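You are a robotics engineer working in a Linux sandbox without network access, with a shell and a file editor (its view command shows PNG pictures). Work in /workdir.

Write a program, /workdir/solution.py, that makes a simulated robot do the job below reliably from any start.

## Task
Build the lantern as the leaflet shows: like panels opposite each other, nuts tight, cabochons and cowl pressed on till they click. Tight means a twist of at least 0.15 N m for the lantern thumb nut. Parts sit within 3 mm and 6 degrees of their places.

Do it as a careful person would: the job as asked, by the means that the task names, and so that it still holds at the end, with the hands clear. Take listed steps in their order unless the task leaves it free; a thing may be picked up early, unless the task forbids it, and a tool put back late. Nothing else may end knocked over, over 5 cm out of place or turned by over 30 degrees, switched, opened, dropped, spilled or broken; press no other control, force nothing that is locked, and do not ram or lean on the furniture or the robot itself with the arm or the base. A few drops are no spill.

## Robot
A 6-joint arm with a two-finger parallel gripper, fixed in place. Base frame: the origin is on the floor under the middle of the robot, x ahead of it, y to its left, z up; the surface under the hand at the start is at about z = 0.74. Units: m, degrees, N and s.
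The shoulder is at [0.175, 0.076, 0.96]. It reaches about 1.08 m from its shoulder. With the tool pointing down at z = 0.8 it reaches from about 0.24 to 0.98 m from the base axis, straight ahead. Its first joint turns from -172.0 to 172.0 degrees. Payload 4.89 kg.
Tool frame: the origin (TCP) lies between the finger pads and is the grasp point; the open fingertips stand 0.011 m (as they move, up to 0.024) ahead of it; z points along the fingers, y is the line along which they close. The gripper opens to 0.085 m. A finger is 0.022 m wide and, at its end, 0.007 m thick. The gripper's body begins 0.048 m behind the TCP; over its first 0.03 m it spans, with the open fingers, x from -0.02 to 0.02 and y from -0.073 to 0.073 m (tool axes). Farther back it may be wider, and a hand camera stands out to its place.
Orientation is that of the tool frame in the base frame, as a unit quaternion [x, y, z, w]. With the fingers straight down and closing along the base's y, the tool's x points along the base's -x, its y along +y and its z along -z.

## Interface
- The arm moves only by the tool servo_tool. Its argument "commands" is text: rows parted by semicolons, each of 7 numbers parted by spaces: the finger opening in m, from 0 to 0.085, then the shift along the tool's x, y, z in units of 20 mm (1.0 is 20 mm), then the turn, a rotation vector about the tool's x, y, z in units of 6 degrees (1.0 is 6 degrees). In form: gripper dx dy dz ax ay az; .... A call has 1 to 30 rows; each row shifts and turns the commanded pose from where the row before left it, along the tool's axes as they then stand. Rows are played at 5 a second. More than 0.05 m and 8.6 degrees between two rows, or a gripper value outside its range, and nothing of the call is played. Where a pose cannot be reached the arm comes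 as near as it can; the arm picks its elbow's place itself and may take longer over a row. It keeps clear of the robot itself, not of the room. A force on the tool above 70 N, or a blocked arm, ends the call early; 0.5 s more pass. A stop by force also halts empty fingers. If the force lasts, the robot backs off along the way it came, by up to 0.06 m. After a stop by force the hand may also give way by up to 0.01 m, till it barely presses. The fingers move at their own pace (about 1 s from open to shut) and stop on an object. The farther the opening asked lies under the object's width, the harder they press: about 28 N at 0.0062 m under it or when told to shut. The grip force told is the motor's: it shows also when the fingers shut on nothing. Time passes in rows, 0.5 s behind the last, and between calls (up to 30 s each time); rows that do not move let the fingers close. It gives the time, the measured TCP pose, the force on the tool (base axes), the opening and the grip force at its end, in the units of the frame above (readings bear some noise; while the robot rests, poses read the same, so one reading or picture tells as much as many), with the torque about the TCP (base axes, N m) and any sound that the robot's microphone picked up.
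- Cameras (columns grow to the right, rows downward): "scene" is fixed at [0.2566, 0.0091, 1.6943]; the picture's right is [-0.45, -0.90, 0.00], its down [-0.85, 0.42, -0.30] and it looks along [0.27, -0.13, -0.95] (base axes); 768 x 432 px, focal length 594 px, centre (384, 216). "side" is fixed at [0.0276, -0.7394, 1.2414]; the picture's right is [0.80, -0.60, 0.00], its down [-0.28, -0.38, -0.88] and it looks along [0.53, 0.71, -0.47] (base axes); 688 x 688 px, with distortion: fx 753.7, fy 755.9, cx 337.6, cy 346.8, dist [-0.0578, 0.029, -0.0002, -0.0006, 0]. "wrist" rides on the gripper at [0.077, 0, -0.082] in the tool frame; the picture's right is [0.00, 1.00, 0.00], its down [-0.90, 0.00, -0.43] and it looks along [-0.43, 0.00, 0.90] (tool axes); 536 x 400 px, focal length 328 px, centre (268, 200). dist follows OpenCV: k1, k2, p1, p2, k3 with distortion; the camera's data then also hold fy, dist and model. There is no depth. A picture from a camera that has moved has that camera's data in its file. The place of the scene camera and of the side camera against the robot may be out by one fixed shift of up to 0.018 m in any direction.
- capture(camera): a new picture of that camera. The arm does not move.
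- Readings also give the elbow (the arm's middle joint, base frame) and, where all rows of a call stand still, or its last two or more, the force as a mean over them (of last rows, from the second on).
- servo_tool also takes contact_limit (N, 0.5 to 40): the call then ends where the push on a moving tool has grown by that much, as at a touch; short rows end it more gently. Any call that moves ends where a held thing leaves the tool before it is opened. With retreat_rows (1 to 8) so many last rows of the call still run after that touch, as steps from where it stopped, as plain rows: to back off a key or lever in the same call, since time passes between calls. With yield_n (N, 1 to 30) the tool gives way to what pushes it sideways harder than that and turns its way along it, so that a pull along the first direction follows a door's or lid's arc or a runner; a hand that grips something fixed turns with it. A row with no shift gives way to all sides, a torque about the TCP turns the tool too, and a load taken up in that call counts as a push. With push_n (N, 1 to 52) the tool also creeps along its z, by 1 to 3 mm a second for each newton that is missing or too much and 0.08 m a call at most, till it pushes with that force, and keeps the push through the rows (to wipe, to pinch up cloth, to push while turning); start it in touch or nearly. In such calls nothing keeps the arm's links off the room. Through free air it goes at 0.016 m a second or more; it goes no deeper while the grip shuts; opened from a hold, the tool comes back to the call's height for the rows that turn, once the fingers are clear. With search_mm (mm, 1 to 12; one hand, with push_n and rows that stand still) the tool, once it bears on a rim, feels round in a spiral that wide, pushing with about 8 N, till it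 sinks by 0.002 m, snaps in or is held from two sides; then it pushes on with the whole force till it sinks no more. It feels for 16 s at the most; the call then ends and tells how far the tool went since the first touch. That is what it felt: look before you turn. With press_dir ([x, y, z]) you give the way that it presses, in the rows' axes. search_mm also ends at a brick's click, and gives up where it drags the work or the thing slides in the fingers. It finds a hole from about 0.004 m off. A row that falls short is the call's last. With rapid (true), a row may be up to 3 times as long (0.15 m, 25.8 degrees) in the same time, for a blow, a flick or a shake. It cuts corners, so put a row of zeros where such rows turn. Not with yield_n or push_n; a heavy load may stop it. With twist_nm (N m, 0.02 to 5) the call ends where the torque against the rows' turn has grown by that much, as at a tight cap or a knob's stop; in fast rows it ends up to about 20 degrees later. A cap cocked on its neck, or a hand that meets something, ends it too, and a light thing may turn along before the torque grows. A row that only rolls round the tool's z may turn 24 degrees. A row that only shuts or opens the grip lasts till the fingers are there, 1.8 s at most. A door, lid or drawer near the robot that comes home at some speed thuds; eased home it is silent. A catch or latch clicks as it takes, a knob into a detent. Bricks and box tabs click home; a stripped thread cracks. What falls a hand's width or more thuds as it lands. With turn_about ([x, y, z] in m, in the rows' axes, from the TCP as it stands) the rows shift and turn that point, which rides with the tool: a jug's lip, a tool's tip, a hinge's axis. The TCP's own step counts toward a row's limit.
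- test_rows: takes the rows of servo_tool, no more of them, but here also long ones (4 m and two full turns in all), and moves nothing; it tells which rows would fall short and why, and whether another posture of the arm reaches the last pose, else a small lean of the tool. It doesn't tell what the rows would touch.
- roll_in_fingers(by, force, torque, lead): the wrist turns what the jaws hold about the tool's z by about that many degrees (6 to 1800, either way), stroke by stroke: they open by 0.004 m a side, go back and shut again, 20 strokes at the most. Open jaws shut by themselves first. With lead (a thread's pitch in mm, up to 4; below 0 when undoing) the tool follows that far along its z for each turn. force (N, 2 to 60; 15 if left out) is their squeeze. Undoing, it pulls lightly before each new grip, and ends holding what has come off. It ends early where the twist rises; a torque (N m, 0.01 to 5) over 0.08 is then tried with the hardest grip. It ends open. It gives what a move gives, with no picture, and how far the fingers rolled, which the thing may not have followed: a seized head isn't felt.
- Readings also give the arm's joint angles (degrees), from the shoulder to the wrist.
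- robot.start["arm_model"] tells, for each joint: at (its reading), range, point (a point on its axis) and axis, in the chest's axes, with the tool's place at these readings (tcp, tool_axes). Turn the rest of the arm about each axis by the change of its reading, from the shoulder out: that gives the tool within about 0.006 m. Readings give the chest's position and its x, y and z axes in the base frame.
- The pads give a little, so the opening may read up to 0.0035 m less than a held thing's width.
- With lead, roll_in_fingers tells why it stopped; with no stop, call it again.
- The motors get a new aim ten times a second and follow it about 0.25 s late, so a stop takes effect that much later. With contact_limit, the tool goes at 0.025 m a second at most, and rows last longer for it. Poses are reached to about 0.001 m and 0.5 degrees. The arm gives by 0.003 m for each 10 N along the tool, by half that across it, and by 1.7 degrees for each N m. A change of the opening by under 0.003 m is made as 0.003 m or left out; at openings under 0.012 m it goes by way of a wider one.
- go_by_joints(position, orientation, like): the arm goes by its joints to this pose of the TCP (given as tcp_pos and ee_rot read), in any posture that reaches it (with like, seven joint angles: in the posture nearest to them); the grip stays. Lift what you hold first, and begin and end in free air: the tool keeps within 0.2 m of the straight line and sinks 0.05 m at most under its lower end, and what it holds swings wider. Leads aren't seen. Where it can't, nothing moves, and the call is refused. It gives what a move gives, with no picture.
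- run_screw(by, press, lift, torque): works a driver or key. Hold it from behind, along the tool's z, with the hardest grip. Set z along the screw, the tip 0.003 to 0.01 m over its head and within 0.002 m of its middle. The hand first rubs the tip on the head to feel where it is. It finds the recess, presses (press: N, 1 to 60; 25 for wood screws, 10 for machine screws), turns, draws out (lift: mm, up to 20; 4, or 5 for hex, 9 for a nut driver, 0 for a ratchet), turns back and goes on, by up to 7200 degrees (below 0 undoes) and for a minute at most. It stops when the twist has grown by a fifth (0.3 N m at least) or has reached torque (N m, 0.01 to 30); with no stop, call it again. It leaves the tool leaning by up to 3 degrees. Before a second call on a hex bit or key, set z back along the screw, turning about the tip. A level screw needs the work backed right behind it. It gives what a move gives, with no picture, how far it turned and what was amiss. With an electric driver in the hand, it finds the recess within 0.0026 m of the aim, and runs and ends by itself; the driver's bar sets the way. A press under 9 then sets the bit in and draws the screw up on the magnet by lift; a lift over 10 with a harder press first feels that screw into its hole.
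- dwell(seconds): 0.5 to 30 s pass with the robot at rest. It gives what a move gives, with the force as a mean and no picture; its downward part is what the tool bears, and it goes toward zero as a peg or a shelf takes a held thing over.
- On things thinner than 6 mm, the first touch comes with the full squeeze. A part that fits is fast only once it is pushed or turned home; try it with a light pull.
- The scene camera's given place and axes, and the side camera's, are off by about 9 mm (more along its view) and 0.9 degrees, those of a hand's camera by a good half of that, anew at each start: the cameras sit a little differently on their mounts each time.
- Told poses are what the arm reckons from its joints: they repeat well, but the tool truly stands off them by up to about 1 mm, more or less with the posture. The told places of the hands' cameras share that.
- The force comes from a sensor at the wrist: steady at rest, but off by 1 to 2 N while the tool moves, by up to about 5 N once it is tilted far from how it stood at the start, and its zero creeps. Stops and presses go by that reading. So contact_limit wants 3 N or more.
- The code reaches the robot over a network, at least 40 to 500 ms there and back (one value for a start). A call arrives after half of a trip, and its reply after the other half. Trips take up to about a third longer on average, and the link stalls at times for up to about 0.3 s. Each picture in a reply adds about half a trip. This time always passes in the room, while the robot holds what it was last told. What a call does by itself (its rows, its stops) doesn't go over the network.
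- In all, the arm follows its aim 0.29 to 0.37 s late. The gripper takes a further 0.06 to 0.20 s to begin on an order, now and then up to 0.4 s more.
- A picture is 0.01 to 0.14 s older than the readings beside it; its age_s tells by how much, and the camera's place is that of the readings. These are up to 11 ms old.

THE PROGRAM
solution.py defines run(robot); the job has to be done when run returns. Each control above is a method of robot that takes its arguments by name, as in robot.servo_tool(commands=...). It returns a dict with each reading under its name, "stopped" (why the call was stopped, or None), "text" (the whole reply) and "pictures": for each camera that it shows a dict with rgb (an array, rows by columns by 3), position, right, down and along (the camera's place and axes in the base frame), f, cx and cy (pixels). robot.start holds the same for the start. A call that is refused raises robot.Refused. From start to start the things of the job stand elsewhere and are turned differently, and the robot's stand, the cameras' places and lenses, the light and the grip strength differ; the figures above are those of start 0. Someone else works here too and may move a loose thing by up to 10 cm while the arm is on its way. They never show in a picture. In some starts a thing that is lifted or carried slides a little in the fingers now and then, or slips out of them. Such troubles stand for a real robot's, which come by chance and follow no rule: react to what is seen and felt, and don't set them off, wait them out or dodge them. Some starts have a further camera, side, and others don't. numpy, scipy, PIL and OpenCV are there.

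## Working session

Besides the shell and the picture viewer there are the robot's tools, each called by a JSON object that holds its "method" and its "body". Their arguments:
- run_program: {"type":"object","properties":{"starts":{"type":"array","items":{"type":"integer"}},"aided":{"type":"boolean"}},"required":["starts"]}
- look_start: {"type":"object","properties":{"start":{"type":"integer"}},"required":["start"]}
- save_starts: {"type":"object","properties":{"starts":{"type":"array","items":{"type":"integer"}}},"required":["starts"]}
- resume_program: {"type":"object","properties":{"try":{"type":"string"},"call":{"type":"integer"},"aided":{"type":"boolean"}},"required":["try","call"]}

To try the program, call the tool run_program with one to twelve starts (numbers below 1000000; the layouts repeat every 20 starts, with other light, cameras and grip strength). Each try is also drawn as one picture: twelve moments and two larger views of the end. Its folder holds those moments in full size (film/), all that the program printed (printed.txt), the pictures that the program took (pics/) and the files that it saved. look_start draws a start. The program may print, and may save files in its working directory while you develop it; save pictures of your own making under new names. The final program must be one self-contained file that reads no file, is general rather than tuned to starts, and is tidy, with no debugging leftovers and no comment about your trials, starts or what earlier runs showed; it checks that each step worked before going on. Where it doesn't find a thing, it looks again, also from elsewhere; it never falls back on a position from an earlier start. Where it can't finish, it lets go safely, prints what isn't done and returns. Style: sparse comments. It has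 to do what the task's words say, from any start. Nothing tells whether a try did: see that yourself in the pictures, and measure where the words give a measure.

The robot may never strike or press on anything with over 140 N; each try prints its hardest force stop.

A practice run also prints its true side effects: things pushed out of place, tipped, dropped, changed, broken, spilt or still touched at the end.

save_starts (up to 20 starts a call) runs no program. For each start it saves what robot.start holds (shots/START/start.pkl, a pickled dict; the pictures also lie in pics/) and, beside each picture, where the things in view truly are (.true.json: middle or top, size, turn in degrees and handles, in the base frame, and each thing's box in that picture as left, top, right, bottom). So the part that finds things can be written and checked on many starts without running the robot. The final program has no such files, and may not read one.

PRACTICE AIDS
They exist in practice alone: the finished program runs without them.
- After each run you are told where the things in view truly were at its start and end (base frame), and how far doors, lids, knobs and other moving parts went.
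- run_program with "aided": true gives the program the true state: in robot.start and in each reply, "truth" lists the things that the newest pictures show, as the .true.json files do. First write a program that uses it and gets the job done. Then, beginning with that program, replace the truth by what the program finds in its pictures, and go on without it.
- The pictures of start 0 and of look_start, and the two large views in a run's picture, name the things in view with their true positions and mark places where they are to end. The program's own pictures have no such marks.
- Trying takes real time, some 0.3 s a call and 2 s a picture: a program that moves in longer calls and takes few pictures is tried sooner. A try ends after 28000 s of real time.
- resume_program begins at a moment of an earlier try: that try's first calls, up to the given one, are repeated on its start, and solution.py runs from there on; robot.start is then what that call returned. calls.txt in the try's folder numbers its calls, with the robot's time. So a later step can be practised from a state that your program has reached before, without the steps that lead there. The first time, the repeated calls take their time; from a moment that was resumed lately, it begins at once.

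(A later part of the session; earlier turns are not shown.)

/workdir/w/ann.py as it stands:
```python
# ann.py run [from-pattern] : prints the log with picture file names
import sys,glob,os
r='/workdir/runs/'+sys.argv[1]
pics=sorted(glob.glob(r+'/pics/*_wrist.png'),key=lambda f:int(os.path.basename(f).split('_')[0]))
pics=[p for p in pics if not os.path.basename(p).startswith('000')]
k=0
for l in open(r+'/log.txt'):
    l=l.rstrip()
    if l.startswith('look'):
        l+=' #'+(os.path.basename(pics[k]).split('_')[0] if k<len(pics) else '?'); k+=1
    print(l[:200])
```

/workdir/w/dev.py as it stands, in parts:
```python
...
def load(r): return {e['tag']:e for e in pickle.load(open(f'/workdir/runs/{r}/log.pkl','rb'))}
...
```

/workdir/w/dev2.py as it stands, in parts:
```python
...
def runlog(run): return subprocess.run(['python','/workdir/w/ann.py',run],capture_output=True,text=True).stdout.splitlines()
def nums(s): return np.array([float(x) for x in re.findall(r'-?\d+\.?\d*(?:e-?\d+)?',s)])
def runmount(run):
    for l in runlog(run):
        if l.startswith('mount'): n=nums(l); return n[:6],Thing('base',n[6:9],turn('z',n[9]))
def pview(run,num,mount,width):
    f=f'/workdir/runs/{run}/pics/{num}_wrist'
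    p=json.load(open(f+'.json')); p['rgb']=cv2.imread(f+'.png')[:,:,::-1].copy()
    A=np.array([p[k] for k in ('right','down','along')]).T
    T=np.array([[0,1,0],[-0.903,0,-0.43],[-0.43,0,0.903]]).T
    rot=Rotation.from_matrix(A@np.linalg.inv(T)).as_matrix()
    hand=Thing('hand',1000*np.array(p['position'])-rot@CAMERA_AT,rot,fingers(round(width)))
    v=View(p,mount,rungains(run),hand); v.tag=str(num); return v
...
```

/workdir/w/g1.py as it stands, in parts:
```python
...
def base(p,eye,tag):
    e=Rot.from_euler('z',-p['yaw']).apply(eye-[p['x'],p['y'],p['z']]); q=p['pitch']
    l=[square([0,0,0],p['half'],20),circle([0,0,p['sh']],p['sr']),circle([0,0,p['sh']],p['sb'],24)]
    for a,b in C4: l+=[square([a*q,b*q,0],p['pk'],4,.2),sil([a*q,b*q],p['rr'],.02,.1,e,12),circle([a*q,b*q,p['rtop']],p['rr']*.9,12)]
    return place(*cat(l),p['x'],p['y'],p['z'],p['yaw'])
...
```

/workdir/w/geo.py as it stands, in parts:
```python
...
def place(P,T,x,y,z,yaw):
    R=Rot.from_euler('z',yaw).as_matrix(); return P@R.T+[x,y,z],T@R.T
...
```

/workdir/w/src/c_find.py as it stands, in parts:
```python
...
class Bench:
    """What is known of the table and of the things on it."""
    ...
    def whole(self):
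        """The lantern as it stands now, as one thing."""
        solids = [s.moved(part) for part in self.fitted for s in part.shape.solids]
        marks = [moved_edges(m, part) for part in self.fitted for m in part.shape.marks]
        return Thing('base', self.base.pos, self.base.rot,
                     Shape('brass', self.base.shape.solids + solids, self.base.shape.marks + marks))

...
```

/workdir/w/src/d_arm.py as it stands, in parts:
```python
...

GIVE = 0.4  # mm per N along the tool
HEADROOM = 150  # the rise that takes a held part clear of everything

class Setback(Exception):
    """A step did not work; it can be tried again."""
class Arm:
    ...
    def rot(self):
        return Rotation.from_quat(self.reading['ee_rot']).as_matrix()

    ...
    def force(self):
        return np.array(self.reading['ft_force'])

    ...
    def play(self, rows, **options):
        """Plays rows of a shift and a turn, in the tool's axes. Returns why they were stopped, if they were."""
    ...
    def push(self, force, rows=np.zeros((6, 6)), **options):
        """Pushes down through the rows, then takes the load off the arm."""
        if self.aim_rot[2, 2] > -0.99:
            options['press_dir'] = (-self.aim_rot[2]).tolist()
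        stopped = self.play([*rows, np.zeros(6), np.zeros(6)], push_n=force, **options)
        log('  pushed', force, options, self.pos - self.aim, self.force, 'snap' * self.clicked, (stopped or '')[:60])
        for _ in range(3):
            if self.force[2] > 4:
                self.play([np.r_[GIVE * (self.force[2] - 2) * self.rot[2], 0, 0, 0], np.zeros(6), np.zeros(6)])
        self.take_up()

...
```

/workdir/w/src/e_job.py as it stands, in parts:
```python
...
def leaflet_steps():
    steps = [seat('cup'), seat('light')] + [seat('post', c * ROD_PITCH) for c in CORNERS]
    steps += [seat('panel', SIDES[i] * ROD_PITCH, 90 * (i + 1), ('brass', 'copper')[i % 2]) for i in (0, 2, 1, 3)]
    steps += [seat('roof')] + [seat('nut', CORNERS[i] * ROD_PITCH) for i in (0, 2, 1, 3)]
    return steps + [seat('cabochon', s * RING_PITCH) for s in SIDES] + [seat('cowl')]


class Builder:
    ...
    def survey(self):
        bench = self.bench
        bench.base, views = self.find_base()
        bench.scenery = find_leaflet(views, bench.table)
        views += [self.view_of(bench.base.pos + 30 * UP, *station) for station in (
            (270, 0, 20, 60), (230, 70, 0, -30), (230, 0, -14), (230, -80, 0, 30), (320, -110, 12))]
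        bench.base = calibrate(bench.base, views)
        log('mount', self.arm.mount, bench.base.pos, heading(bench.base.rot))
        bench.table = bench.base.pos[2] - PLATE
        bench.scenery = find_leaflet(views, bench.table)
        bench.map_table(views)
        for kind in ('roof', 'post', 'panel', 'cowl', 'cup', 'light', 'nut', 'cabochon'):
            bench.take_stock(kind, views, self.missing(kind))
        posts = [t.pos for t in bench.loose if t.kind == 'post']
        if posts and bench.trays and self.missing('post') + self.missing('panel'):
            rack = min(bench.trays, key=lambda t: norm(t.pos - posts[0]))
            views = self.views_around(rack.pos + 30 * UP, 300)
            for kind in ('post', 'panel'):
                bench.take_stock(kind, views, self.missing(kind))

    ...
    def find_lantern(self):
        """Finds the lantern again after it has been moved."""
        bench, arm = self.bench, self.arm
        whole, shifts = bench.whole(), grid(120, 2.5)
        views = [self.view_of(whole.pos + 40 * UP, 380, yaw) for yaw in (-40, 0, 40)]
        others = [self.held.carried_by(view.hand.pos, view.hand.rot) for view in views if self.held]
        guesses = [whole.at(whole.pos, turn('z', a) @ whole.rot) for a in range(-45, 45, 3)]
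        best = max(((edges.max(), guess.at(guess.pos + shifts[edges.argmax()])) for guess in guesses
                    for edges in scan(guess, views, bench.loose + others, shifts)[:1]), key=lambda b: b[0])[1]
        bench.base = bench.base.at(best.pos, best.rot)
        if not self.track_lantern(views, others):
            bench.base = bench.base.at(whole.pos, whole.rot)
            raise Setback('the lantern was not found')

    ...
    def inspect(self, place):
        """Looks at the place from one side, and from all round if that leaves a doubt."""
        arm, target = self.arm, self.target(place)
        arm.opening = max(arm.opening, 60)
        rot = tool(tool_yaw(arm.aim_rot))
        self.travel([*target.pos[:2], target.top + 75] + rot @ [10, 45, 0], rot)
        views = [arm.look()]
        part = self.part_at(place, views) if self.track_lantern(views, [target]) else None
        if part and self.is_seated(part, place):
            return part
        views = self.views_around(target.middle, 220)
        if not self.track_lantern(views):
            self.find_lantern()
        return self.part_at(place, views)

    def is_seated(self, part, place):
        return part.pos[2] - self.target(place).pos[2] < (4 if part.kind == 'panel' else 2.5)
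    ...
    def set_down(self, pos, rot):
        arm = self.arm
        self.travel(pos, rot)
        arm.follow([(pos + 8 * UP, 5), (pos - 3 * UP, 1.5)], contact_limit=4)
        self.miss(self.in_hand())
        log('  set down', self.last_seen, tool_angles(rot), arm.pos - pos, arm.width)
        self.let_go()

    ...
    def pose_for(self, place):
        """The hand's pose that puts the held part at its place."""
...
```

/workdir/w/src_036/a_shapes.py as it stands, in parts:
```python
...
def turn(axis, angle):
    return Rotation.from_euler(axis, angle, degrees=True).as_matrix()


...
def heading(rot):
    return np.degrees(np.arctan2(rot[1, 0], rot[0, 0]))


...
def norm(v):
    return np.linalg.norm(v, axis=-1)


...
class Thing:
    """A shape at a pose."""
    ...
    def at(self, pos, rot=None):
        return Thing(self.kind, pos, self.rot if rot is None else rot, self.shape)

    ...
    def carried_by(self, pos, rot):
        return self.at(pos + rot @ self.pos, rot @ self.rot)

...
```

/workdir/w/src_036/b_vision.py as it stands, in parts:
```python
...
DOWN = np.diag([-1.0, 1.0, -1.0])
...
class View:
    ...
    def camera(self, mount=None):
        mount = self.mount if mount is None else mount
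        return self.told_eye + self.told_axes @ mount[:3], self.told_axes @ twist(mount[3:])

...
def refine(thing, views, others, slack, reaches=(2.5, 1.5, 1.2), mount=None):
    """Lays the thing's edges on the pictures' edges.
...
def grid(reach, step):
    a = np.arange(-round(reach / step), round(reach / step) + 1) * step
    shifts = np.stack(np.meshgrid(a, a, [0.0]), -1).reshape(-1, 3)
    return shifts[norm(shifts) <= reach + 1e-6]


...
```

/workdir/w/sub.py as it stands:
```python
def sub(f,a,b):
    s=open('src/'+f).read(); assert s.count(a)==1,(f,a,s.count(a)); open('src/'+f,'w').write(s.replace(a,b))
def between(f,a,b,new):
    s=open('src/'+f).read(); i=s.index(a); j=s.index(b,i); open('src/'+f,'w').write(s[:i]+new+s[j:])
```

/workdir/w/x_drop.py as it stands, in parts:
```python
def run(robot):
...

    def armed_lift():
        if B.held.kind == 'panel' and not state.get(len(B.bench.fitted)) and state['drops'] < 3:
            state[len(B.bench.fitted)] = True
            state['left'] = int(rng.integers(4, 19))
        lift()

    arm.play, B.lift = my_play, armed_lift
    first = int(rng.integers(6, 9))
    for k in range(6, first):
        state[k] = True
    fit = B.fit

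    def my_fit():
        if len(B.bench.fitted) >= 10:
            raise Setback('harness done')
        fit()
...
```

```bash
cd /workdir/w; cat > t39.py <<'E'
exec(open('/workdir/w/dev4.py').read().split("if __name__")[0])
def log(*a): pass
for run in ['037_start%d'%i for i in (50,54,55,56,57,58,59)]:
    L=runlog(run); mount,base=runmount(run); k=-1; steps=leaflet_steps()
    for i,l in enumerate(L):
        if l.startswith('=='): k+=1
        if l.startswith('  lantern') and nums(l)[-1]>.36: n=nums(l); base=Thing('base',n[:3],turn('z',n[3]))
        if l.startswith('  held'): held=nums(l)[:3]
        if 'search_mm' in l and steps[k].kind=='nut':
            lk=next(x for x in L[i::-1] if x.startswith('look')); v=pview(run,lk.split('#')[1],mount,float(lk.split()[1]))
            b=Bench(); b.base=base; b.fitted=steps[:k]; whole=b.whole()
            nut=Thing('nut',held,DOWN).carried_by(v.hand.pos,v.hand.rot)
            seen=refine(whole,[v],[nut],[1,1,0,0,0,1],(4,2.5,1.5,1.2))
            n2=refine(nut,[v],[whole],[2,2,0,0,0,0],(2.5,1.5,1.2))
            rod=steps[k].carried_by(base.pos,base.rot).pos; rod2=steps[k].carried_by(seen.pos,seen.rot).pos
            print(run,k,'search',nums(l.split('}')[1])[:2],'nut-rod',(nut.pos-rod)[:2].round(2),'rod shift',(rod2-rod)[:2].round(2),'nut shift',(n2.pos-nut.pos)[:2].round(2),'need',(rod2-n2.pos)[:2].round(2))
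E
export OMP_NUM_THREADS=1 OPENBLAS_NUM_THREADS=1; python t39.py
```

```text
037_start50 13 search [-2.87  0.  ] nut-rod [1.1 0.1] rod shift [-0.12  0.04] nut shift [-0.22 -0.17] need [-1.01  0.11]
037_start54 11 search [-0.49  1.43] nut-rod [-0.5 -1.1] rod shift [-0.28 -0.05] nut shift [ 0.28 -0.5 ] need [-0.07  1.55]
037_start54 13 search [-0.8   0.92] nut-rod [0.01 0.07] rod shift [0.26 0.22] nut shift [ 0.3  -0.67] need [-0.04  0.82]
037_start55 11 search [0.41 0.65] nut-rod [-0.6  -0.11] rod shift [0.11 0.08] nut shift [0.48 0.27] need [ 0.22 -0.08]
037_start55 12 search [-1.1   0.21] nut-rod [-0.18 -0.78] rod shift [0.36 0.08] nut shift [0.71 0.11] need [-0.17  0.75]
037_start55 13 search [-0.92  1.79] nut-rod [ 0.07 -0.77] rod shift [0.44 0.48] nut shift [0.54 0.06] need [-0.17  1.2 ]
037_start56 11 search [-0.97  0.08] nut-rod [ 1.39 -0.05] rod shift [0.2  0.22] nut shift [ 0.29 -0.64] need [-1.47  0.91]
037_start56 14 search [-0.67  1.27] nut-rod [ 0.8 -1. ] rod shift [ 0.3  -0.21] nut shift [-0.2   0.46] need [-0.3   0.33]
037_start57 14 search [-0.91  0.71] nut-rod [ 1.12 -0.49] rod shift [-0.1   0.02] nut shift [-0.44  0.11] need [-0.78  0.4 ]
037_start58 11 search [-2.26  1.1 ] nut-rod [0.14 0.23] rod shift [-0.27  0.5 ] nut shift [ 0.64 -0.5 ] need [-1.04  0.76]
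037_start58 12 search [-2.25  0.66] nut-rod [-0.28  0.44] rod shift [-0.23  0.07] nut shift [ 0.82 -0.39] need [-0.76  0.02]
037_start58 14 search [-1.59  0.43] nut-rod [ 1.15 -0.73] rod shift [ 0.03 -0.64] nut shift [ 0.09 -0.11] need [-1.21  0.19]
037_start59 11 search [-2.28  0.86] nut-rod [ 1.14 -0.58] rod shift [-0.09 -0.12] nut shift [ 0.24 -0.24] need [-1.47  0.7 ]
```

```bash
cd /workdir/w; cat > p2.py <<'E'
from sub import *
sub('d_arm.py',"GIVE = 0.4  # mm per N along the tool\n","GIVE = np.array([0.15, 0.15, 0.4])  # mm per N, across and along the tool\n")
sub('d_arm.py',"""        stopped = self.play([*rows, np.zeros(6), np.zeros(6)], push_n=force, **options)
""","""        slack = np.array([*self.force[:2], 2])
        stopped = self.play([*rows, np.zeros(6), np.zeros(6)], push_n=force, **options)
""")
sub('d_arm.py',"""            if self.force[2] > 4:
                self.play([np.r_[GIVE * (self.force[2] - 2) * self.rot[2], 0, 0, 0], np.zeros(6), np.zeros(6)])
""","""            load = self.force - slack
            load *= [norm(load[:2]) > 6] * 2 + [load[2] > 2]
            if load.any():
                self.play([np.r_[(GIVE * load) @ self.rot, 0, 0, 0], np.zeros(6), np.zeros(6)])
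""")
E
python p2.py; cat > x_move.py <<'E'


def run(robot):
    B = Builder(robot); arm = B.arm
    rng = np.random.default_rng(int(abs(1e4 * np.sum(robot.start['tcp_pos']))) + int(robot.start['pictures']['wrist']['rgb'].sum()) % 1000)
    bring, done = B.bring, set()

    def my_bring(place):
        k = len(B.bench.fitted)
        if k in (0, 1, 3, 7, 10, 15) and k not in done:
            done.add(k)
            a = rng.uniform(0, 6.28); d = rng.uniform(8, 100)
            b = B.bench.base
            B.bench.base = b.at(b.pos + [d * np.cos(a), d * np.sin(a), 0], turn('z', rng.uniform(-30, 30)) @ b.rot)
            log('CORRUPT', b.pos, heading(b.rot), d, B.bench.base.pos, heading(B.bench.base.rot))
        bring(place)

    B.bring = my_bring
    for stage in (B.build, B.withdraw):
        try:
            stage()
        except Setback as setback:
            print('Stopped:', setback)
    print('left', len(B.steps))
E
./build.sh x_move.py
```

```text
1955 solution.py
```

{"method": "run_program", "body": {"starts": [0,1]}}

```text
start 0: the program ran to its end; ended at 738 s after 359 calls; force stops 0; side effects: none; picture: runs/038_start0/film.png
truly, at the start (base frame, m): lantern base middle [0.491, -0.146, 0.796], turned -90.0 degrees; grooved post middle [0.556, 0.196, 0.788], turned -90.0 degrees; grooved post middle [0.556, 0.142, 0.788], turned -90.0 degrees; grooved post middle [0.556, 0.088, 0.788], turned -90.0 degrees; grooved post middle [0.556, 0.034, 0.788], turned -90.0 degrees; brass lantern panel middle [0.406, 0.172, 0.785], turned -90.0 degrees; brass lantern panel middle [0.476, 0.058, 0.785], turned -90.0 degrees; copper lantern panel middle [0.406, 0.058, 0.785], turned -90.0 degrees; copper lantern panel middle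 [0.476, 0.172, 0.785], turned -90.0 degrees; candle cup middle [0.492, -0.438, 0.754], turned -90.0 degrees; tea light middle [0.554, -0.412, 0.762], turned 173.0 degrees; lantern roof middle [0.538, -0.312, 0.765], turned -90.0 degrees; lantern thumb nut middle [0.5, -0.03, 0.747], turned 95.0 degrees; resin cabochon middle [0.392, -0.307, 0.762], turned 124.0 degrees; lantern thumb nut middle [0.428, -0.318, 0.761], turned -90.0 degrees; resin cabochon middle [0.362, -0.362, 0.762], turned -90.0 degrees
truly, at the end (base frame, m): lantern base middle [0.491, -0.146, 0.796], turned -90.0 degrees; grooved post middle [0.536, -0.19, 0.794], turned -90.0 degrees; grooved post middle [0.446, -0.191, 0.794], turned -90.0 degrees; grooved post middle [0.446, -0.1, 0.794], turned -90.0 degrees; grooved post middle [0.536, -0.1, 0.794], turned -90.0 degrees; brass lantern panel middle [0.446, -0.146, 0.795], turned -90.0 degrees; brass lantern panel middle [0.536, -0.145, 0.795], turned -90.0 degrees; copper lantern panel middle [0.49, -0.1, 0.795], turned 180.0 degrees; copper lantern panel middle [0.492, -0.191, 0.795], turned -180.0 degrees; candle cup middle [0.492, -0.146, 0.776], turned -90.0 degrees; tea light middle [0.491, -0.146, 0.786], turned 172.0 degrees; lantern roof middle [0.538, -0.311, 0.765], turned -90.0 degrees; lantern thumb nut middle [0.5, -0.03, 0.747], turned 95.0 degrees; resin cabochon middle [0.392, -0.307, 0.762], turned 124.0 degrees; lantern thumb nut middle [0.428, -0.318, 0.761], turned -90.0 degrees; resin cabochon middle [0.362, -0.362, 0.762], turned -90.0 degrees
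Setback: the lantern was not found
Setback: the lantern was not found
Setback: the lantern was not found
Setback: the lantern was not found
Setback: the lantern was not found
Setback: the lantern was not found
Setback: the lantern was not found
Setback: the lantern was not found
Setback: the lantern was not found
Stopped: the roof could not be fitted
left 10

start 1: the program ran to its end; ended at 627 s after 366 calls; force stops 0; side effects: none; picture: runs/038_start1/film.png
truly, at the start (base frame, m): lantern base middle [0.586, -0.227, 0.796], turned 65.0 degrees; grooved post middle [0.659, 0.095, 0.788], turned -95.0 degrees; grooved post middle [0.655, 0.041, 0.788], turned -95.0 degrees; grooved post middle [0.65, -0.013, 0.788], turned -95.0 degrees; grooved post middle [0.645, -0.067, 0.788], turned -95.0 degrees; brass lantern panel middle [0.508, 0.084, 0.785], turned -95.0 degrees; brass lantern panel middle [0.568, -0.036, 0.785], turned -95.0 degrees; copper lantern panel middle [0.498, -0.029, 0.785], turned -95.0 degrees; copper lantern panel middle [0.578, 0.078, 0.785], turned -95.0 degrees; candle cup middle [0.598, -0.534, 0.754], turned -88.0 degrees; tea light middle [0.676, -0.531, 0.762], turned -88.0 degrees; lantern roof middle [0.64, -0.406, 0.765], turned -88.0 degrees; lantern thumb nut middle [0.528, -0.362, 0.761], turned -88.0 degrees; resin cabochon middle [0.499, -0.457, 0.762], turned -176.0 degrees; lantern thumb nut middle [0.53, -0.416, 0.761], turned -88.0 degrees; resin cabochon middle [0.471, -0.403, 0.762], turned -29.0 degrees
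truly, at the end (base frame, m): lantern base middle [0.586, -0.227, 0.796], turned 65.0 degrees; grooved post middle [0.646, -0.205, 0.794], turned -115.0 degrees; grooved post middle [0.608, -0.286, 0.794], turned -115.0 degrees; grooved post middle [0.526, -0.249, 0.794], turned -25.0 degrees; grooved post middle [0.564, -0.166, 0.794], turned -115.0 degrees; brass lantern panel middle [0.566, -0.268, 0.795], turned -25.0 degrees; brass lantern panel middle [0.605, -0.186, 0.795], turned -25.0 degrees; copper lantern panel middle [0.545, -0.207, 0.795], turned -115.0 degrees; copper lantern panel middle [0.626, -0.246, 0.795], turned -115.0 degrees; candle cup middle [0.586, -0.226, 0.776], turned 12.0 degrees; tea light middle [0.586, -0.226, 0.786], turned 8.0 degrees; lantern roof middle [0.641, -0.407, 0.765], turned -88.0 degrees; lantern thumb nut middle [0.528, -0.362, 0.761], turned -88.0 degrees; resin cabochon middle [0.499, -0.457, 0.762], turned -176.0 degrees; lantern thumb nut middle [0.53, -0.416, 0.761], turned -88.0 degrees; resin cabochon middle [0.471, -0.403, 0.762], turned -29.0 degrees
Setback: the lantern was not found
Setback: the lantern was not found
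Setback: the lantern was not found
Setback: the lantern was not found
Setback: the lantern was not found
Setback: the lantern was not found
Setback: the lantern was not found
Setback: the lantern was not found
Setback: the lantern was not found
Stopped: the roof could not be fitted
left 10
```

```bash
cd /workdir/w; for r in 038_start0 038_start1; do python ann.py $r | grep -E -A9 "CORRUPT" | grep -E "CORRUPT|lantern|look" | cut -c1-150 | awk '/^look/{printf "%s ", $3; next} {print}'; done; cat mm.py
```

```text
CORRUPT [ 490.36 -145.21  753.64] -0.03 91.98 [ 582.03 -137.78  753.64] -18.06
#046   lantern [ 581.4  -137.54  753.64] -18.59 [-0.64  0.24] -0.53 -0.03
#048 #051 #053   lantern [ 490.22 -145.17  753.64] 0.07 [0.68 0.11] 0.13 0.68
#056 CORRUPT [ 490.27 -144.96  753.64] -0.03 21.22 [ 476.7  -128.65  753.64] 4.2
#078   lantern [ 477.21 -129.59  753.64] 4.4 [ 0.51 -0.93] 0.2 -0.01
#081 #083 #085   lantern [ 490.28 -145.13  753.64] 0.22 [-1.41 -1.48] -0.98 0.65
#088 CORRUPT [ 490.4  -145.19  753.64] -0.08 53.87 [ 464.42 -192.38  753.64] -15.35
#131   lantern [ 464.41 -192.39  753.64] -16.04 [-0.01 -0.01] -0.69 -0.05
#133 #135 #138   lantern [ 490.33 -145.1   753.64] 0.18 [ 0.91 -0.22] -2.47 0.67
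#140 CORRUPT [ 490.47 -145.09  753.64] 0.16 74.74 [ 423.17 -112.57  753.64] -24.0
#227   lantern [ 424.42 -112.92  753.64] -24.95 [ 1.25 -0.36] -0.95 0.04
#229 #231 #234   lantern [ 490.63 -145.02  753.64] 0.29 [-2.55  0.04] 0.29 0.67
#236   lantern [ 490.59 -145.08  753.64] 0.14 [-0.04 -0.05] -0.15 0.71
CORRUPT [ 490.52 -144.97  753.64] 0.1 66.26 [515.92 -83.77 753.64] 22.17
#306   lantern [516.17 -83.29 753.64] 21.54 [0.25 0.47] -0.63 0.05
#308 #310 #312   lantern [ 515.76 -203.62  753.64] -22.93 [-0.16  0.15] -0.1 -0.08
SETBACK the lantern was not found 578.3 [ 450.  -139.4 1054.6] 40.5
#317 CORRUPT [ 585.6  -226.97  754.38] 65.04 22.91 [ 565.09 -237.18  754.38] 95.0
#044   lantern [ 565.75 -237.35  754.38] 95.56 [ 0.66 -0.16] 0.56 0.02
#047 #049 #051   lantern [ 585.9  -226.8   754.38] 65.1 [-1.69  0.39] 0.1 0.67
#054 CORRUPT [ 585.71 -227.05  754.38] 65.02 35.19 [ 611.21 -202.82  754.38] 48.04
#076   lantern [ 611.23 -202.25  754.38] 47.65 [0.02 0.56] -0.39 -0.01
#079 #081 #083   lantern [ 585.56 -226.84  754.38] 65.19 [-0.66  0.98] -0.84 0.69
#086 CORRUPT [ 585.63 -227.14  754.38] 64.89 90.63 [ 592.86 -136.8   754.38] 56.75
#129   lantern [ 592.42 -136.31  754.38] 57.05 [-0.45  0.49] 0.3 -0.02
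#132 #134 #136   lantern [ 585.63 -226.83  754.38] 64.94 [ 0.27 -0.03] -0.81 0.72
#139 CORRUPT [ 585.65 -227.11  754.38] 65.12 58.69 [ 589.37 -285.68  754.38] 83.06
#231   lantern [ 589.51 -285.3   754.38] 82.84 [0.14 0.38] -0.21 0.04
#234 #236 #238   lantern [ 585.57 -226.56  754.38] 65.09 [-1.3  -0.89] 0.03 0.7
#240   lantern [ 585.55 -226.84  754.38] 65.01 [-0.02 -0.27] -0.08 0.72
CORRUPT [ 585.47 -226.65  754.38] 64.73 92.2 [ 677.17 -217.04  754.38] 38.65
#310   lantern [ 677.46 -217.02  754.38] 38.69 [0.29 0.01] 0.04 -0.06
#312 #314 #316   lantern [ 677.42 -336.15  754.38] -6.22 [0.25 0.89] 0.12 -0.09
SETBACK the lantern was not found 498.2 [ 611.4 -272.2 1055.4] 40.3
#320 import sys,cv2,numpy as np
# mm.py out scale cols files...   (file may be name:x0,y0,x1,y1)
out,s,c=sys.argv[1],float(sys.argv[2]),int(sys.argv[3])
ims=[]
for f in sys.argv[4:]:
    n,_,b=f.partition(':'); im=cv2.imread(n)
    if b: x0,y0,x1,y1=map(int,b.split(',')); im=im[y0:y1,x0:x1]
    ims.append(cv2.resize(im,None,fx=s,fy=s,interpolation=cv2.INTER_CUBIC if s>=1 else cv2.INTER_AREA))
h=max(i.shape[0] for i in ims);w=max(i.shape[1] for i in ims)
ims=[cv2.copyMakeBorder(i,0,h-i.shape[0],0,w-i.shape[1],0) for i in ims]
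while len(ims)%c: ims.append(np.zeros_like(ims[0]))
cv2.imwrite(out,np.vstack([np.hstack(ims[k:k+c]) for k in range(0,len(ims),c)]))
```

```bash
cd /workdir/w; P=../runs/038_start0/pics; python mm.py a.png 0.7 4 $P/306_wrist.png $P/308_wrist.png $P/310_wrist.png $P/312_wrist.png
```

```text
(no output)
```

View /workdir/w/a.png

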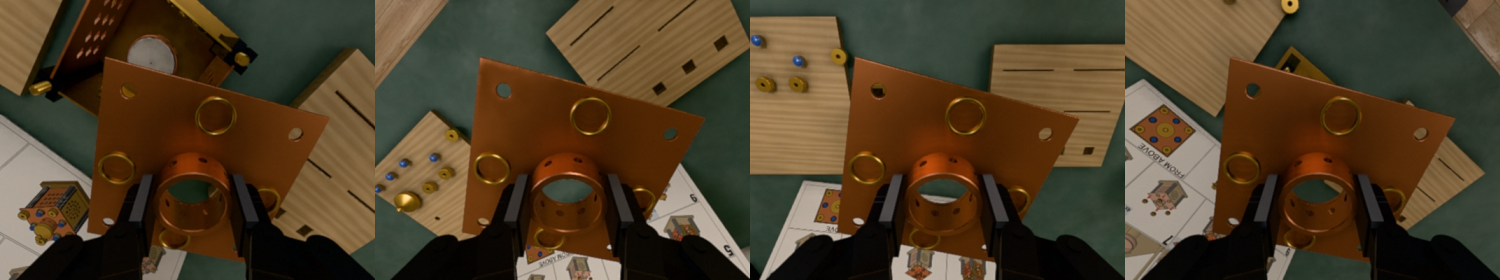

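```bash
cd /workdir/w; for d in ../runs/037_* ../runs/019_*; do awk '/^==/{k=$2} /  lantern/{if(k=="roof" && !n++) printf "%s ", $NF}' $d/log.txt; done; echo; cat ../runs/037_*/log.txt ../runs/019_*/log.txt | awk '/^==/{k=$2} /  lantern/{if(!(k in m) || $NF<m[k]) m[k]=$NF} END{for(k in m) print k,m[k]}'; cat ../runs/037_*/log.txt ../runs/019_*/log.txt | awk '/^==/{k=$2} /  confirm/{if($NF>0.3 && (!(k in m) || $NF<m[k])) m[k]=$NF} END{for(k in m) print "confirm",k,m[k]}';  cat ../runs/037_*/log.txt ../runs/019_*/log.txt | awk '/^==/{k=$2} /  in place/{if((!(k in m) || $4<m[k])) m[k]=$4} END{for(k in m) print "inplace",k,m[k]}'
```

```text
0.64 0.74 0.66 0.67 0.66 0.72 0.72 0.77 0.59 0.75 0.71 0.72 0.69 0.72 0.69 0.77 0.79 0.67 0.62 0.73 0.69 0.67 
light 0.61
nut 0.64
panel 0.58
cabochon 0.58
cup 0.62
roof 0.59
post 0.64
cowl 0.7
confirm light 0.67
confirm nut 0.42
confirm panel 0.45
confirm cabochon 0.62
confirm cup 0.54
confirm roof 0.56
confirm post 0.59
confirm cowl 0.48
inplace light 0.78
inplace nut 0.39
inplace panel 0.14
inplace cabochon 0.6
inplace cup 0.64
inplace roof 0.7
inplace post 0.45
inplace cowl 0.51
```

```bash
cd /workdir/w; cat > p2.py <<'E'
from sub import *
sub('e_job.py',"""        bench, arm = self.bench, self.arm
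        whole, shifts = bench.whole(), grid(120, 2.5)
""","""        bench = self.bench
        whole, shifts = bench.whole(), grid(120, 2.5)
""")
sub('e_job.py',"""                break
            self.find_lantern()
        pos, rot = self.pose_for(place)
""","""                break
            # The roof would hide the lantern from the camera.
            if place.kind == 'roof':
                self.set_down(*self.taken_at)
            self.find_lantern()
            if not self.held:
                raise Setback('the lantern is not where it was')
        pos, rot = self.pose_for(place)
""")
s=open('x_drop.py').read()
s=s.replace("    first = int(","""    bring, done = B.bring, set()

    def my_bring(place):
        k = len(B.bench.fitted)
        if k in (10, 11) and k not in done:
            done.add(k)
            a = rng.uniform(0, 6.28); d = rng.uniform(8, 100)
            b = B.bench.base
            B.bench.base = b.at(b.pos + [d * np.cos(a), d * np.sin(a), 0], turn('z', rng.uniform(-30, 30)) @ b.rot)
            log('CORRUPT', b.pos, heading(b.rot), d, B.bench.base.pos, heading(B.bench.base.rot))
        bring(place)

    B.bring = my_bring
    first = int(""").replace(">= 10:",">= 12:")
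open('x_drop.py','w').write(s)
E
python p2.py; ./build.sh x_drop.py
```

```text
1997 solution.py
```

{"method": "run_program", "body": {"starts": [2,3,8,9,10,11]}}

```text
start 2: the program ran to its end; ended at 894 s after 445 calls; force stops 0; side effects: none; picture: runs/039_start2/film.png
truly, at the start (base frame, m): lantern base middle [0.548, -0.101, 0.796], turned 177.0 degrees; grooved post middle [0.606, 0.196, 0.788], turned -90.0 degrees; grooved post middle [0.606, 0.142, 0.788], turned -90.0 degrees; grooved post middle [0.606, 0.088, 0.788], turned -90.0 degrees; grooved post middle [0.606, 0.034, 0.788], turned -90.0 degrees; brass lantern panel middle [0.456, 0.172, 0.785], turned -90.0 degrees; brass lantern panel middle [0.526, 0.058, 0.785], turned -90.0 degrees; copper lantern panel middle [0.456, 0.058, 0.785], turned -90.0 degrees; copper lantern panel middle [0.526, 0.172, 0.785], turned -90.0 degrees; candle cup middle [0.542, -0.438, 0.754], turned -90.0 degrees; tea light middle [0.612, -0.464, 0.762], turned -25.0 degrees; lantern roof middle [0.588, -0.312, 0.765], turned -90.0 degrees; lantern thumb nut middle [0.473, -0.206, 0.747], turned 40.0 degrees; resin cabochon middle [0.412, -0.315, 0.762], turned -90.0 degrees; lantern thumb nut middle [0.478, -0.318, 0.761], turned -90.0 degrees; resin cabochon middle [0.412, -0.362, 0.762], turned -90.0 degrees
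truly, at the end (base frame, m): lantern base middle [0.548, -0.1, 0.796], turned 178.0 degrees; grooved post middle [0.595, -0.057, 0.794], turned -89.0 degrees; grooved post middle [0.591, -0.147, 0.794], turned -92.0 degrees; grooved post middle [0.501, -0.144, 0.794], turned -93.0 degrees; grooved post middle [0.505, -0.054, 0.794], turned -91.0 degrees; brass lantern panel middle [0.547, -0.146, 0.795], turned -2.0 degrees; brass lantern panel middle [0.55, -0.056, 0.795], turned -2.0 degrees; copper lantern panel middle [0.504, -0.099, 0.795], turned -92.0 degrees; copper lantern panel middle [0.494, 0.166, 0.759], turned -4.0 degrees; candle cup middle [0.548, -0.1, 0.776], turned -92.0 degrees; tea light middle [0.549, -0.1, 0.786], turned -27.0 degrees; lantern roof middle [0.588, -0.312, 0.765], turned -90.0 degrees; lantern thumb nut middle [0.473, -0.206, 0.747], turned 40.0 degrees; resin cabochon middle [0.412, -0.315, 0.762], turned -90.0 degrees; lantern thumb nut middle [0.478, -0.318, 0.761], turned -90.0 degrees; resin cabochon middle [0.412, -0.362, 0.762], turned -90.0 degrees
Setback: dropped on purpose
Setback: dropped on purpose
Setback: dropped on purpose
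Setback: the panel did not go in
Setback: the panel did not go in
Setback: the panel did not go in
Setback: the panel did not go in
Setback: the panel did not go in
Setback: the panel did not go in
Setback: the panel did not go in
Setback: the panel did not go in
Stopped: the panel could not be fitted
left 11 drops 3

start 3: the program ran to its end; ended at 852 s after 363 calls; force stops 0; side effects: none; picture: runs/039_start3/film.png
truly, at the start (base frame, m): lantern base middle [0.624, -0.242, 0.796], turned 88.0 degrees; grooved post middle [0.714, 0.08, 0.788], turned -95.0 degrees; grooved post middle [0.709, 0.026, 0.788], turned -95.0 degrees; grooved post middle [0.704, -0.028, 0.788], turned -95.0 degrees; grooved post middle [0.699, -0.082, 0.788], turned -95.0 degrees; brass lantern panel middle [0.562, 0.07, 0.785], turned -95.0 degrees; brass lantern panel middle [0.622, -0.05, 0.785], turned -95.0 degrees; copper lantern panel middle [0.552, -0.044, 0.785], turned -95.0 degrees; copper lantern panel middle [0.632, 0.063, 0.785], turned -95.0 degrees; candle cup middle [0.638, -0.554, 0.754], turned -91.0 degrees; tea light middle [0.716, -0.555, 0.762], turned -91.0 degrees; lantern roof middle [0.686, -0.429, 0.765], turned -91.0 degrees; lantern thumb nut middle [0.587, -0.368, 0.761], turned 33.0 degrees; resin cabochon middle [0.505, -0.461, 0.762], turned -9.0 degrees; lantern thumb nut middle [0.6, -0.443, 0.761], turned -178.0 degrees; resin cabochon middle [0.558, -0.447, 0.762], turned -126.0 degrees
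truly, at the end (base frame, m): lantern base middle [0.624, -0.242, 0.796], turned 88.0 degrees; grooved post middle [0.671, -0.198, 0.794], turned -91.0 degrees; grooved post middle [0.668, -0.288, 0.794], turned -92.0 degrees; grooved post middle [0.578, -0.286, 0.794], turned -92.0 degrees; grooved post middle [0.58, -0.195, 0.794], turned -91.0 degrees; brass lantern panel middle [0.623, -0.287, 0.795], turned 179.0 degrees; brass lantern panel middle [0.626, -0.197, 0.795], turned 178.0 degrees; copper lantern panel middle [0.58, -0.241, 0.795], turned -92.0 degrees; copper lantern panel middle [0.67, -0.243, 0.795], turned -92.0 degrees; candle cup middle [0.623, -0.242, 0.776], turned -92.0 degrees; tea light middle [0.623, -0.242, 0.786], turned -93.0 degrees; lantern roof middle [0.624, -0.242, 0.849], turned -92.0 degrees; lantern thumb nut middle [0.519, -0.417, 0.761], turned 40.0 degrees; resin cabochon middle [0.505, -0.461, 0.762], turned -9.0 degrees; lantern thumb nut middle [0.6, -0.443, 0.761], turned -178.0 degrees; resin cabochon middle [0.558, -0.447, 0.762], turned -126.0 degrees
Setback: dropped on purpose
Setback: dropped on purpose
Setback: the lantern is not where it was
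Setback: the thumb nut is not where it was
Stopped: harness done
left 8 drops 2

start 8: the program ran to its end; ended at 2291 s after 2753 calls; force stops 7, the hardest at 75 N; side effects: none; picture: runs/039_start8/film.png
truly, at the start (base frame, m): lantern base middle [0.704, -0.262, 0.796], turned -119.0 degrees; grooved post middle [0.745, 0.04, 0.788], turned -96.0 degrees; grooved post middle [0.739, -0.014, 0.788], turned -96.0 degrees; grooved post middle [0.733, -0.067, 0.788], turned -96.0 degrees; grooved post middle [0.727, -0.121, 0.788], turned -96.0 degrees; brass lantern panel middle [0.593, 0.033, 0.785], turned -96.0 degrees; brass lantern panel middle [0.65, -0.088, 0.785], turned -96.0 degrees; copper lantern panel middle [0.58, -0.081, 0.785], turned -96.0 degrees; copper lantern panel middle [0.663, 0.025, 0.785], turned -96.0 degrees; candle cup middle [0.691, -0.586, 0.754], turned -89.0 degrees; tea light middle [0.769, -0.585, 0.762], turned -89.0 degrees; lantern roof middle [0.735, -0.46, 0.765], turned -89.0 degrees; lantern thumb nut middle [0.624, -0.413, 0.761], turned -89.0 degrees; resin cabochon middle [0.583, -0.484, 0.762], turned -11.0 degrees; lantern thumb nut middle [0.625, -0.467, 0.761], turned -89.0 degrees; resin cabochon middle [0.572, -0.526, 0.762], turned 71.0 degrees
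truly, at the end (base frame, m): lantern base middle [0.704, -0.262, 0.796], turned -119.0 degrees; grooved post middle [0.766, -0.244, 0.794], turned -120.0 degrees; grooved post middle [0.722, -0.323, 0.794], turned -121.0 degrees; grooved post middle [0.643, -0.28, 0.794], turned -121.0 degrees; grooved post middle [0.687, -0.201, 0.794], turned -117.0 degrees; brass lantern panel middle [0.682, -0.302, 0.795], turned -29.0 degrees; brass lantern panel middle [0.727, -0.222, 0.795], turned -29.0 degrees; copper lantern panel middle [0.744, -0.284, 0.795], turned -119.0 degrees; copper lantern panel middle [0.665, -0.24, 0.795], turned -119.0 degrees; candle cup middle [0.704, -0.262, 0.776], turned -88.0 degrees; tea light middle [0.704, -0.263, 0.786], turned -92.0 degrees; lantern roof middle [0.735, -0.46, 0.765], turned -89.0 degrees; lantern thumb nut middle [0.624, -0.413, 0.761], turned -89.0 degrees; resin cabochon middle [0.583, -0.484, 0.762], turned -11.0 degrees; lantern thumb nut middle [0.625, -0.467, 0.761], turned -89.0 degrees; resin cabochon middle [0.572, -0.526, 0.762], turned 71.0 degrees
Setback: dropped on purpose
Setback: dropped on purpose
Setback: the panel did not come between the fingers
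Setback: the panel did not come between the fingers
Setback: the panel did not come between the fingers
Setback: the panel did not come between the fingers
Setback: the panel did not come between the fingers
Setback: the panel did not come between the fingers
Setback: the panel did not come between the fingers
Stopped: the panel could not be fitted
left 11 drops 2

start 9: the program ran to its end; ended at 1354 s after 606 calls; force stops 0; side effects: none; picture: runs/039_start9/film.png
truly, at the start (base frame, m): lantern base middle [0.543, -0.075, 0.796], turned -111.0 degrees; grooved post middle [0.579, 0.243, 0.788], turned -97.0 degrees; grooved post middle [0.572, 0.19, 0.788], turned -97.0 degrees; grooved post middle [0.565, 0.136, 0.788], turned -97.0 degrees; grooved post middle [0.559, 0.083, 0.788], turned -97.0 degrees; brass lantern panel middle [0.427, 0.238, 0.785], turned -97.0 degrees; brass lantern panel middle [0.483, 0.116, 0.785], turned -97.0 degrees; copper lantern panel middle [0.413, 0.125, 0.785], turned -97.0 degrees; copper lantern panel middle [0.496, 0.229, 0.785], turned -97.0 degrees; candle cup middle [0.542, -0.383, 0.754], turned -87.0 degrees; tea light middle [0.611, -0.364, 0.762], turned -32.0 degrees; lantern roof middle [0.583, -0.255, 0.765], turned -87.0 degrees; lantern thumb nut middle [0.472, -0.197, 0.761], turned -151.0 degrees; resin cabochon middle [0.441, -0.336, 0.762], turned 81.0 degrees; lantern thumb nut middle [0.473, -0.266, 0.761], turned -87.0 degrees; resin cabochon middle [0.409, -0.313, 0.762], turned -87.0 degrees
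truly, at the end (base frame, m): lantern base middle [0.543, -0.075, 0.796], turned -111.0 degrees; grooved post middle [0.602, -0.049, 0.794], turned -111.0 degrees; grooved post middle [0.57, -0.133, 0.794], turned -112.0 degrees; grooved post middle [0.485, -0.101, 0.794], turned -111.0 degrees; grooved post middle [0.517, -0.017, 0.794], turned -111.0 degrees; brass lantern panel middle [0.527, -0.116, 0.795], turned 159.0 degrees; brass lantern panel middle [0.56, -0.033, 0.795], turned -21.0 degrees; copper lantern panel middle [0.502, -0.059, 0.795], turned -111.0 degrees; copper lantern panel middle [0.586, -0.091, 0.795], turned 69.0 degrees; candle cup middle [0.544, -0.075, 0.776], turned -100.0 degrees; tea light middle [0.544, -0.075, 0.786], turned -38.0 degrees; lantern roof middle [0.544, -0.076, 0.849], turned -111.0 degrees; lantern thumb nut middle [0.517, -0.017, 0.847], turned -169.0 degrees; resin cabochon middle [0.441, -0.336, 0.762], turned 81.0 degrees; lantern thumb nut middle [0.473, -0.266, 0.761], turned -87.0 degrees; resin cabochon middle [0.409, -0.313, 0.762], turned -87.0 degrees
Setback: stopped in row 4: the held thing left the tool; the commanded pose is now the measured one
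Setback: stopped in row 5: the held thing left the tool; the commanded pose is now the measured one
Setback: dropped on purpose
Setback: dropped on purpose
Setback: dropped on purpose
Setback: the lantern is not where it was
Stopped: harness done
left 8 drops 3

start 10: the program ran to its end; ended at 693 s after 389 calls; force stops 0; side effects: none; picture: runs/039_start10/film.png
truly, at the start (base frame, m): lantern base middle [0.588, -0.176, 0.796], turned -142.0 degrees; grooved post middle [0.604, 0.146, 0.788], turned -95.0 degrees; grooved post middle [0.599, 0.093, 0.788], turned -95.0 degrees; grooved post middle [0.594, 0.039, 0.788], turned -95.0 degrees; grooved post middle [0.589, -0.015, 0.788], turned -95.0 degrees; brass lantern panel middle [0.453, 0.136, 0.785], turned -95.0 degrees; brass lantern panel middle [0.512, 0.016, 0.785], turned -95.0 degrees; copper lantern panel middle [0.443, 0.023, 0.785], turned -95.0 degrees; copper lantern panel middle [0.523, 0.13, 0.785], turned -95.0 degrees; candle cup middle [0.542, -0.488, 0.754], turned -90.0 degrees; tea light middle [0.62, -0.461, 0.762], turned -27.0 degrees; lantern roof middle [0.588, -0.362, 0.765], turned -90.0 degrees; lantern thumb nut middle [0.478, -0.314, 0.761], turned -90.0 degrees; resin cabochon middle [0.444, -0.438, 0.762], turned 103.0 degrees; lantern thumb nut middle [0.488, -0.378, 0.761], turned -72.0 degrees; resin cabochon middle [0.412, -0.412, 0.762], turned -90.0 degrees
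truly, at the end (base frame, m): lantern base middle [0.588, -0.176, 0.796], turned -142.0 degrees; grooved post middle [0.652, -0.183, 0.794], turned -52.0 degrees; grooved post middle [0.581, -0.239, 0.794], turned -142.0 degrees; grooved post middle [0.524, -0.169, 0.794], turned -52.0 degrees; grooved post middle [0.595, -0.112, 0.794], turned -51.0 degrees; brass lantern panel middle [0.624, -0.147, 0.795], turned -52.0 degrees; brass lantern panel middle [0.593, -0.153, 0.79], turned 136.0 degrees; copper lantern panel middle [0.535, -0.076, 0.752], turned -150.0 degrees; copper lantern panel middle [0.525, 0.129, 0.785], turned -95.0 degrees; candle cup middle [0.587, -0.176, 0.776], turned -90.0 degrees; tea light middle [0.587, -0.177, 0.786], turned -31.0 degrees; lantern roof middle [0.588, -0.362, 0.765], turned -90.0 degrees; lantern thumb nut middle [0.478, -0.314, 0.761], turned -90.0 degrees; resin cabochon middle [0.444, -0.438, 0.762], turned 103.0 degrees; lantern thumb nut middle [0.488, -0.378, 0.761], turned -72.0 degrees; resin cabochon middle [0.412, -0.412, 0.762], turned -90.0 degrees
Setback: dropped on purpose
Setback: dropped on purpose
Setback: the panel did not go in
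Setback: the panel did not go in
Setback: the panel did not go in
Setback: the panel did not go in
Setback: the panel did not go in
Setback: the panel did not go in
Setback: the panel did not go in
Setback: the panel did not go in
Stopped: the panel could not be fitted
left 13 drops 2

start 11: the program ran to its end; ended at 1301 s after 1165 calls; force stops 0; side effects: tl panel4 on the floor; picture: runs/039_start11/film.png
truly, at the start (base frame, m): lantern base middle [0.538, -0.128, 0.796], turned -109.0 degrees; grooved post middle [0.556, 0.196, 0.788], turned -90.0 degrees; grooved post middle [0.556, 0.142, 0.788], turned -90.0 degrees; grooved post middle [0.556, 0.088, 0.788], turned -90.0 degrees; grooved post middle [0.556, 0.034, 0.788], turned -90.0 degrees; brass lantern panel middle [0.406, 0.172, 0.785], turned -90.0 degrees; brass lantern panel middle [0.476, 0.058, 0.785], turned -90.0 degrees; copper lantern panel middle [0.406, 0.058, 0.785], turned -90.0 degrees; copper lantern panel middle [0.476, 0.172, 0.785], turned -90.0 degrees; candle cup middle [0.495, -0.44, 0.754], turned -94.0 degrees; tea light middle [0.573, -0.445, 0.762], turned -94.0 degrees; lantern roof middle [0.54, -0.296, 0.765], turned -85.0 degrees; lantern thumb nut middle [0.443, -0.262, 0.761], turned -94.0 degrees; resin cabochon middle [0.4, -0.302, 0.762], turned -18.0 degrees; lantern thumb nut middle [0.439, -0.316, 0.761], turned -94.0 degrees; resin cabochon middle [0.37, -0.355, 0.762], turned -94.0 degrees
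truly, at the end (base frame, m): lantern base middle [0.538, -0.128, 0.796], turned -109.0 degrees; grooved post middle [0.595, -0.1, 0.794], turned -109.0 degrees; grooved post middle [0.566, -0.185, 0.794], turned -109.0 degrees; grooved post middle [0.481, -0.157, 0.794], turned -109.0 degrees; grooved post middle [0.51, -0.071, 0.794], turned -110.0 degrees; brass lantern panel middle [0.524, -0.171, 0.795], turned -18.0 degrees; brass lantern panel middle [0.553, -0.086, 0.795], turned -19.0 degrees; copper lantern panel middle [0.495, -0.114, 0.795], turned -109.0 degrees; copper lantern panel middle [0.44, 1.025, 0.001], turned -129.0 degrees; candle cup middle [0.538, -0.128, 0.776], turned -96.0 degrees; tea light middle [0.538, -0.129, 0.786], turned -98.0 degrees; lantern roof middle [0.54, -0.296, 0.765], turned -85.0 degrees; lantern thumb nut middle [0.443, -0.262, 0.761], turned -94.0 degrees; resin cabochon middle [0.4, -0.302, 0.762], turned -18.0 degrees; lantern thumb nut middle [0.439, -0.316, 0.761], turned -94.0 degrees; resin cabochon middle [0.37, -0.355, 0.762], turned -94.0 degrees
Setback: dropped on purpose
Setback: dropped on purpose
Setback: dropped on purpose
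Setback: the panel is not where it was
Setback: no panel was found
Setback: no panel was found
Setback: no panel was found
Setback: no panel was found
Setback: no panel was found
Setback: no panel was found
Setback: no panel was found
Stopped: the panel could not be fitted
left 11 drops 3
```

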